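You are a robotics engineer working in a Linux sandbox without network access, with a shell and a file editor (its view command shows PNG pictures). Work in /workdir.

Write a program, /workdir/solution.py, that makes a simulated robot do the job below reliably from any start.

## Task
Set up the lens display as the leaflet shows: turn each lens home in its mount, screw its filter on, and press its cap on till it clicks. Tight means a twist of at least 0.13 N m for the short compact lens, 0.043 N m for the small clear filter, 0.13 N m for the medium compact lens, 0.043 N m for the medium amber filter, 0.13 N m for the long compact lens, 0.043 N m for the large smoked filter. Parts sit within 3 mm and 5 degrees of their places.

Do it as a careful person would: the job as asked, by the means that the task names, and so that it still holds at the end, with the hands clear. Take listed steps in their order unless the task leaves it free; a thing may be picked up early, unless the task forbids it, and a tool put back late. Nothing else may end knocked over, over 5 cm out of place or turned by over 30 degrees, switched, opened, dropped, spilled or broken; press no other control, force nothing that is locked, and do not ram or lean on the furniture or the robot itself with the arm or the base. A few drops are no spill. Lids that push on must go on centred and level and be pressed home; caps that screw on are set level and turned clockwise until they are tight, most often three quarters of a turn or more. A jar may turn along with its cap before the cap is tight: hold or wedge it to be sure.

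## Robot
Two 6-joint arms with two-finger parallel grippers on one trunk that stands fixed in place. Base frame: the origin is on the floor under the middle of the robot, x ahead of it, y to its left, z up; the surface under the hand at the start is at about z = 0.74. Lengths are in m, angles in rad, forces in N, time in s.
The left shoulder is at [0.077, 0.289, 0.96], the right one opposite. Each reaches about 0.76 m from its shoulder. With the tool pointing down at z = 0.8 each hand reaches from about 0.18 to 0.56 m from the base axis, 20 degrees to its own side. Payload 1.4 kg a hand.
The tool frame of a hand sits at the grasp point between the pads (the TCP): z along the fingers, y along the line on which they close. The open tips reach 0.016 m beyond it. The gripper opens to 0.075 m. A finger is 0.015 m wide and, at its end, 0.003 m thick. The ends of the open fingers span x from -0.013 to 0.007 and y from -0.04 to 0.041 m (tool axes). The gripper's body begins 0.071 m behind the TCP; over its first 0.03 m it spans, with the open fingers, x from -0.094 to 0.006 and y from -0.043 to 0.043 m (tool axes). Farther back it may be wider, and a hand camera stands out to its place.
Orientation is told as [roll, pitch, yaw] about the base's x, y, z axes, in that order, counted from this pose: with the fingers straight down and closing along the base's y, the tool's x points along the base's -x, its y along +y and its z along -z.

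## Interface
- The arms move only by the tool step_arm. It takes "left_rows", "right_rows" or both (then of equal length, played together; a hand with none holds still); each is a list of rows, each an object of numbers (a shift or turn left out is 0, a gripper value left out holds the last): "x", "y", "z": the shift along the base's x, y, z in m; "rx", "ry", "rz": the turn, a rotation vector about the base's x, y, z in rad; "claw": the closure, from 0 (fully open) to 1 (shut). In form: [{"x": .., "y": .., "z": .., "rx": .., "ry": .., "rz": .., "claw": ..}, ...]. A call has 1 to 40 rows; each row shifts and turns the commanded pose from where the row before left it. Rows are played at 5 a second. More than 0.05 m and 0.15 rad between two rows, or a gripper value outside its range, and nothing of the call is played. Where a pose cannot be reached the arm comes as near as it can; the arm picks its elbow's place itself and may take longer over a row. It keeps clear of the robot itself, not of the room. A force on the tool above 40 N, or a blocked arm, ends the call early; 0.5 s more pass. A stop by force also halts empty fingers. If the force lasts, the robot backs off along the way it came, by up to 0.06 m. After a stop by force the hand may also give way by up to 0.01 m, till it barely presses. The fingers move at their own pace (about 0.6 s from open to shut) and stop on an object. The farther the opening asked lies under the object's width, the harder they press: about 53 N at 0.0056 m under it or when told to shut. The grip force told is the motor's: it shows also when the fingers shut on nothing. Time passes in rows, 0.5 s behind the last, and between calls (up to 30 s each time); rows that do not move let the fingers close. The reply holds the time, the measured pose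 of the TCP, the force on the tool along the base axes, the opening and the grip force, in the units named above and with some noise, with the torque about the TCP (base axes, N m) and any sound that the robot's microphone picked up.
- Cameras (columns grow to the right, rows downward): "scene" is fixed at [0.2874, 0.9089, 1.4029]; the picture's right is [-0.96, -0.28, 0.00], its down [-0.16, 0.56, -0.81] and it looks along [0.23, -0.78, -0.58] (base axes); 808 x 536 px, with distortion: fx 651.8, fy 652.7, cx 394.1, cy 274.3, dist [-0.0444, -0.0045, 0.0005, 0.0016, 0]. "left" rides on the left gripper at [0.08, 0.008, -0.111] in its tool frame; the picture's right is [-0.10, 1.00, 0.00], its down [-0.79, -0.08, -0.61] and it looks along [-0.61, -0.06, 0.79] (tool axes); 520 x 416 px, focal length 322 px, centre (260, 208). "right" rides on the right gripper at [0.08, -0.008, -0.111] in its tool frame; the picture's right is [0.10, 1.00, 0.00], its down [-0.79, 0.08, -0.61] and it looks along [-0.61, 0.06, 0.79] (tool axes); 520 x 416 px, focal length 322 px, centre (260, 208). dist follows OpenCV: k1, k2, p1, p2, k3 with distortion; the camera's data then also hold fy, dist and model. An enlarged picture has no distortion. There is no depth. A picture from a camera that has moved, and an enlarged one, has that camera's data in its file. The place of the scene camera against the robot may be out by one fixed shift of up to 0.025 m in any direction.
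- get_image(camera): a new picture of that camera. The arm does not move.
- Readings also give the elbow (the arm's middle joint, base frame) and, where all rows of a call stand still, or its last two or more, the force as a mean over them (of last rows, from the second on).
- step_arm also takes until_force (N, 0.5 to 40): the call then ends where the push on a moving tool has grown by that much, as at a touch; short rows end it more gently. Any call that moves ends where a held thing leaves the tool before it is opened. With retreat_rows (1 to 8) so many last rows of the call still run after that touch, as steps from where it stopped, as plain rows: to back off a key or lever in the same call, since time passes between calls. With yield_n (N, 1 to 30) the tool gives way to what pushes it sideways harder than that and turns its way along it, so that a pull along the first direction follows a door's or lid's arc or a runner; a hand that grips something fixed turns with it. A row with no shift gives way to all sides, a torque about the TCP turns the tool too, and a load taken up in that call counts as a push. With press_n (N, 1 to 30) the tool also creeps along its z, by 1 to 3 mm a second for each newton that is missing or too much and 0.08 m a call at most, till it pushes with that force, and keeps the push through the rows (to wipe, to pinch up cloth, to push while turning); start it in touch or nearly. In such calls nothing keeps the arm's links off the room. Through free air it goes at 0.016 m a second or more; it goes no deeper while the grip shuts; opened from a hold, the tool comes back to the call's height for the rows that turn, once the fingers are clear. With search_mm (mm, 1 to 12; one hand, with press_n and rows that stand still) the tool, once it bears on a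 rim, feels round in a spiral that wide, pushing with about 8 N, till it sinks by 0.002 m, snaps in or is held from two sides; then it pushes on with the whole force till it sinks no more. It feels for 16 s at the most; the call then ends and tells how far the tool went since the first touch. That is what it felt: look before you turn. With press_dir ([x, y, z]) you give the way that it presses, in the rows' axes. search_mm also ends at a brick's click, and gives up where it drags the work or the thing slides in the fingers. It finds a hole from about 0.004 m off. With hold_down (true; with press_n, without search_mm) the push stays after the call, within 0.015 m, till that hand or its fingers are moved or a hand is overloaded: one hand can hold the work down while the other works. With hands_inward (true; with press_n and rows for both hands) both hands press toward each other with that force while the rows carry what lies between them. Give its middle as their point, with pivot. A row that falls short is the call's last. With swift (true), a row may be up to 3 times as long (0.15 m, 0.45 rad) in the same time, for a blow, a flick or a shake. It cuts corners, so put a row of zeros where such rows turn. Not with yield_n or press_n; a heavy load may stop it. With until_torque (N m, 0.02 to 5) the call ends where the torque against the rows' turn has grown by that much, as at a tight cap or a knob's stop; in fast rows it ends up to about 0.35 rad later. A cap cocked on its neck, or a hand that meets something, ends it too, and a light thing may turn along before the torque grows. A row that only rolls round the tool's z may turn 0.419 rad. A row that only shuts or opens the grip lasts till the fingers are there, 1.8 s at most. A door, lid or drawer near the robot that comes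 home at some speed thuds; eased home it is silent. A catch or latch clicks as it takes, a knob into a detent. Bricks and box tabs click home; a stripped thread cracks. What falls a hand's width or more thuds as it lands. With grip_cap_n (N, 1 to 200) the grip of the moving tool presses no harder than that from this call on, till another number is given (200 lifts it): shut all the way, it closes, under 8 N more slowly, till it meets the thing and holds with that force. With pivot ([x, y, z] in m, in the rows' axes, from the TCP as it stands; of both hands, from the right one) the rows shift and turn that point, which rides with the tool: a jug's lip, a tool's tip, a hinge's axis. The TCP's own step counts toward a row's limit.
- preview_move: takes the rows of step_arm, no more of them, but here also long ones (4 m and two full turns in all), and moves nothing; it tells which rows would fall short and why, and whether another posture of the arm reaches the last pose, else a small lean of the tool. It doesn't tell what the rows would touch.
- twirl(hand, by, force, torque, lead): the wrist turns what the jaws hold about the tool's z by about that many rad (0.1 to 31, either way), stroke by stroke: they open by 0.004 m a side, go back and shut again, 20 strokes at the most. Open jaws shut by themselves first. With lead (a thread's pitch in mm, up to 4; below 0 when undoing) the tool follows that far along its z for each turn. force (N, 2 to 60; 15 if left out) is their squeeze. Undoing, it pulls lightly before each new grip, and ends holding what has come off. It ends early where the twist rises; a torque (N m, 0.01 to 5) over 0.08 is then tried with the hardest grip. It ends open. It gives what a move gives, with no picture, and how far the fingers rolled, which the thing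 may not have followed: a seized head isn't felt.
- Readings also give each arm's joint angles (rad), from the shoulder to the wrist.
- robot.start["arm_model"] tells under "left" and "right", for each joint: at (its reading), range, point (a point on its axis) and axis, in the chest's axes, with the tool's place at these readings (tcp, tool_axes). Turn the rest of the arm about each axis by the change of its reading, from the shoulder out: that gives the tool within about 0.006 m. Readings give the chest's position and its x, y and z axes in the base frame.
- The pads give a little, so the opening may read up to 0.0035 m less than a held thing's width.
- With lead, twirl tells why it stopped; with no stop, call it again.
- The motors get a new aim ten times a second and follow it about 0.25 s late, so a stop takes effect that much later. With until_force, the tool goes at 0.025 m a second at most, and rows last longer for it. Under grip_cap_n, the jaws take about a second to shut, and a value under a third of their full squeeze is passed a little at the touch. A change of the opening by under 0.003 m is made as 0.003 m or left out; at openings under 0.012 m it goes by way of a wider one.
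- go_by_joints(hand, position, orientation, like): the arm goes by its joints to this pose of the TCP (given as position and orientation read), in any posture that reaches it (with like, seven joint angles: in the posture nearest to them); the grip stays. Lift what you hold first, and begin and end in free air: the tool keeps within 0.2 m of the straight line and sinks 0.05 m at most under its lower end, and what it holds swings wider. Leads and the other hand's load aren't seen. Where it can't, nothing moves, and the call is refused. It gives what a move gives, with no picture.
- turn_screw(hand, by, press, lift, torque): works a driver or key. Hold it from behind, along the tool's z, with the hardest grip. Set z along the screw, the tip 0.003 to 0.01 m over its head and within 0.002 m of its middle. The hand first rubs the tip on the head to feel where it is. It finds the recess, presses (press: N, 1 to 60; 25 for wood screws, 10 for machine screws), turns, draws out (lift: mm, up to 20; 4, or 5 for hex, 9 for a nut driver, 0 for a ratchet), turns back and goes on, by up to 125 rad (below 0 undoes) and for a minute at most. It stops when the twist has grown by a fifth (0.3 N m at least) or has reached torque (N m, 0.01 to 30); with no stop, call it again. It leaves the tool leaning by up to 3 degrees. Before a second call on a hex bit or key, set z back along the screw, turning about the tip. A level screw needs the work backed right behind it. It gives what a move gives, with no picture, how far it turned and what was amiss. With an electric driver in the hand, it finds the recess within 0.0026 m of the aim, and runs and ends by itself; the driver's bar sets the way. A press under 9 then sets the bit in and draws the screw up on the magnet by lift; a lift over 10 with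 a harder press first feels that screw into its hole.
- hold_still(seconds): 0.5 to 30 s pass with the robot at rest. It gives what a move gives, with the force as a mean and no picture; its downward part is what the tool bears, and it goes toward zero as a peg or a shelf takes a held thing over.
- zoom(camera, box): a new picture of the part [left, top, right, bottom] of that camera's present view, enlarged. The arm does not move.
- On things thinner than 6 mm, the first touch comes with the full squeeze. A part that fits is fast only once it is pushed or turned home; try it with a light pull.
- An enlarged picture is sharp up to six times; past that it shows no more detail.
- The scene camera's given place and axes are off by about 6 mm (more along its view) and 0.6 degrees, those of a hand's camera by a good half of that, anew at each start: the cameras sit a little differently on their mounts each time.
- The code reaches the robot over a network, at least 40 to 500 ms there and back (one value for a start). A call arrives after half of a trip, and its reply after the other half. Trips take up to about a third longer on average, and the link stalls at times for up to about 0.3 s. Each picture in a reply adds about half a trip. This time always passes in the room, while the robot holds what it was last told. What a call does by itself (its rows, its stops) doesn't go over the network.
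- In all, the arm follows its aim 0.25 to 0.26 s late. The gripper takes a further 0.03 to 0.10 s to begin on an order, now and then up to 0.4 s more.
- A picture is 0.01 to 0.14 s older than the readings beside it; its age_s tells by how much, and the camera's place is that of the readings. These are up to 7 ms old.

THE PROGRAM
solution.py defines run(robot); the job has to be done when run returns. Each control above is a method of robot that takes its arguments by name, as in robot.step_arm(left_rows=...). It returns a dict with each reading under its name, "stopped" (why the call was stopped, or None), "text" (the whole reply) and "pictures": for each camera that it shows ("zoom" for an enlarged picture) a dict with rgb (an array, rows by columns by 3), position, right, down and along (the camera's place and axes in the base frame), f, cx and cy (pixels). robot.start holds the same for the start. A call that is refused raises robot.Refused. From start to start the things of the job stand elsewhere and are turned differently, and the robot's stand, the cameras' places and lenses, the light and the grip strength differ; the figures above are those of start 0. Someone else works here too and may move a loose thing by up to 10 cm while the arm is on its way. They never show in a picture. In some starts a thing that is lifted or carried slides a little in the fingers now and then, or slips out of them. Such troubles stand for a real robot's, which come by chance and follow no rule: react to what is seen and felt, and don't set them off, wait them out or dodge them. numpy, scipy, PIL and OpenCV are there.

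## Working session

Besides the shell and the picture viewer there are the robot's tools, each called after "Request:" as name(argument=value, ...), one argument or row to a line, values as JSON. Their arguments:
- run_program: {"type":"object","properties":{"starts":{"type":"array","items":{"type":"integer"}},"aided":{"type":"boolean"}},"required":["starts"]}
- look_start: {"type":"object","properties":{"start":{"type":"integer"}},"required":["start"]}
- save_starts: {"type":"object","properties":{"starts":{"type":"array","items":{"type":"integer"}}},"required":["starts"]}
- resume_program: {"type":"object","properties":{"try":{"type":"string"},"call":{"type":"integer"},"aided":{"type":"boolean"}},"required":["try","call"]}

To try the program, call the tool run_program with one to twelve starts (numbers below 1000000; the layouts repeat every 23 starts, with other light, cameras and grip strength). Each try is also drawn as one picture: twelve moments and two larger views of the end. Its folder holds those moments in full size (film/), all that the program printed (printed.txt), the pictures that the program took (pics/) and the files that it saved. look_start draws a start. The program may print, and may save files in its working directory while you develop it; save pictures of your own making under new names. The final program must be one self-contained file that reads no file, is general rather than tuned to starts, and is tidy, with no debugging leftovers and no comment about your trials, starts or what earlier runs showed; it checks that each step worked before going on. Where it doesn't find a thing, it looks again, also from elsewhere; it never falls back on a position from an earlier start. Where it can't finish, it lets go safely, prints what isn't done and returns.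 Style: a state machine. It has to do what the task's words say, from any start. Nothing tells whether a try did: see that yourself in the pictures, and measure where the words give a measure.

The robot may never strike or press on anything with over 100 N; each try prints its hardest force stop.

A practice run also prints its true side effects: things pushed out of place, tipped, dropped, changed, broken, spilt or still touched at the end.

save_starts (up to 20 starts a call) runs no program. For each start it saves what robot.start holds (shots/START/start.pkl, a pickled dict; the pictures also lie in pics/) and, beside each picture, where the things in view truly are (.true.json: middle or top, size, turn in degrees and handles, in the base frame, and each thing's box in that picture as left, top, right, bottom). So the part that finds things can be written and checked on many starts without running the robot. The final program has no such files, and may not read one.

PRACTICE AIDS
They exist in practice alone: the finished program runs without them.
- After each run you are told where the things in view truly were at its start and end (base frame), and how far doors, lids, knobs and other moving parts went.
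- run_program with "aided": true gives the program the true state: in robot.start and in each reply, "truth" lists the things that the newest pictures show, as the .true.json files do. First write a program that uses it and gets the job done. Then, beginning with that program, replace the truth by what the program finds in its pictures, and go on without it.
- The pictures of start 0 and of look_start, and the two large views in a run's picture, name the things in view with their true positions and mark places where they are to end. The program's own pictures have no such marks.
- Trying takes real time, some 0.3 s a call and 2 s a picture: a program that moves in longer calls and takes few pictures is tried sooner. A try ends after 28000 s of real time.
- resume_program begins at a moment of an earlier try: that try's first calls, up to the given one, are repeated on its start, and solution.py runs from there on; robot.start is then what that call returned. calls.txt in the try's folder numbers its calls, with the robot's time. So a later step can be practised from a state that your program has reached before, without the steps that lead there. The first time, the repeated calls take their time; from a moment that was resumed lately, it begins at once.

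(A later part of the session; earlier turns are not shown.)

View /workdir/v/a.png

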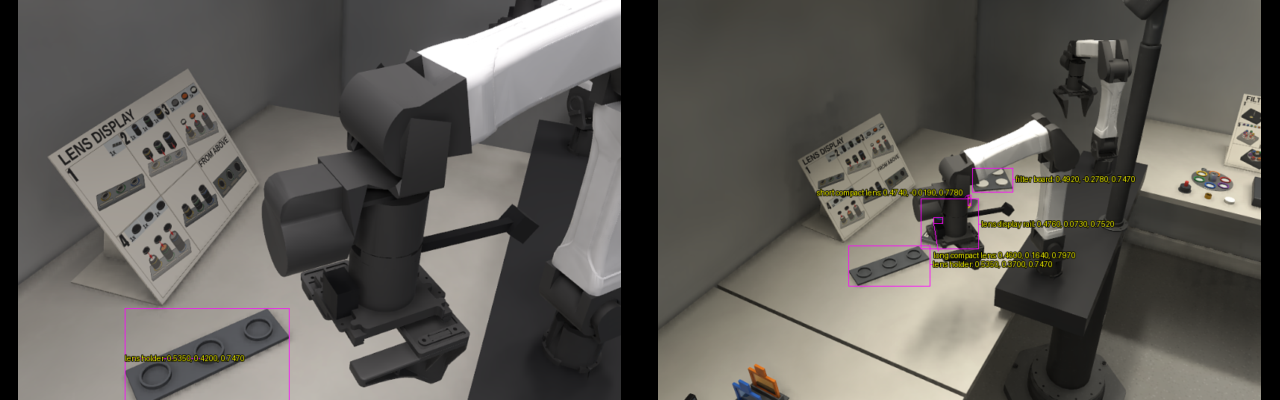

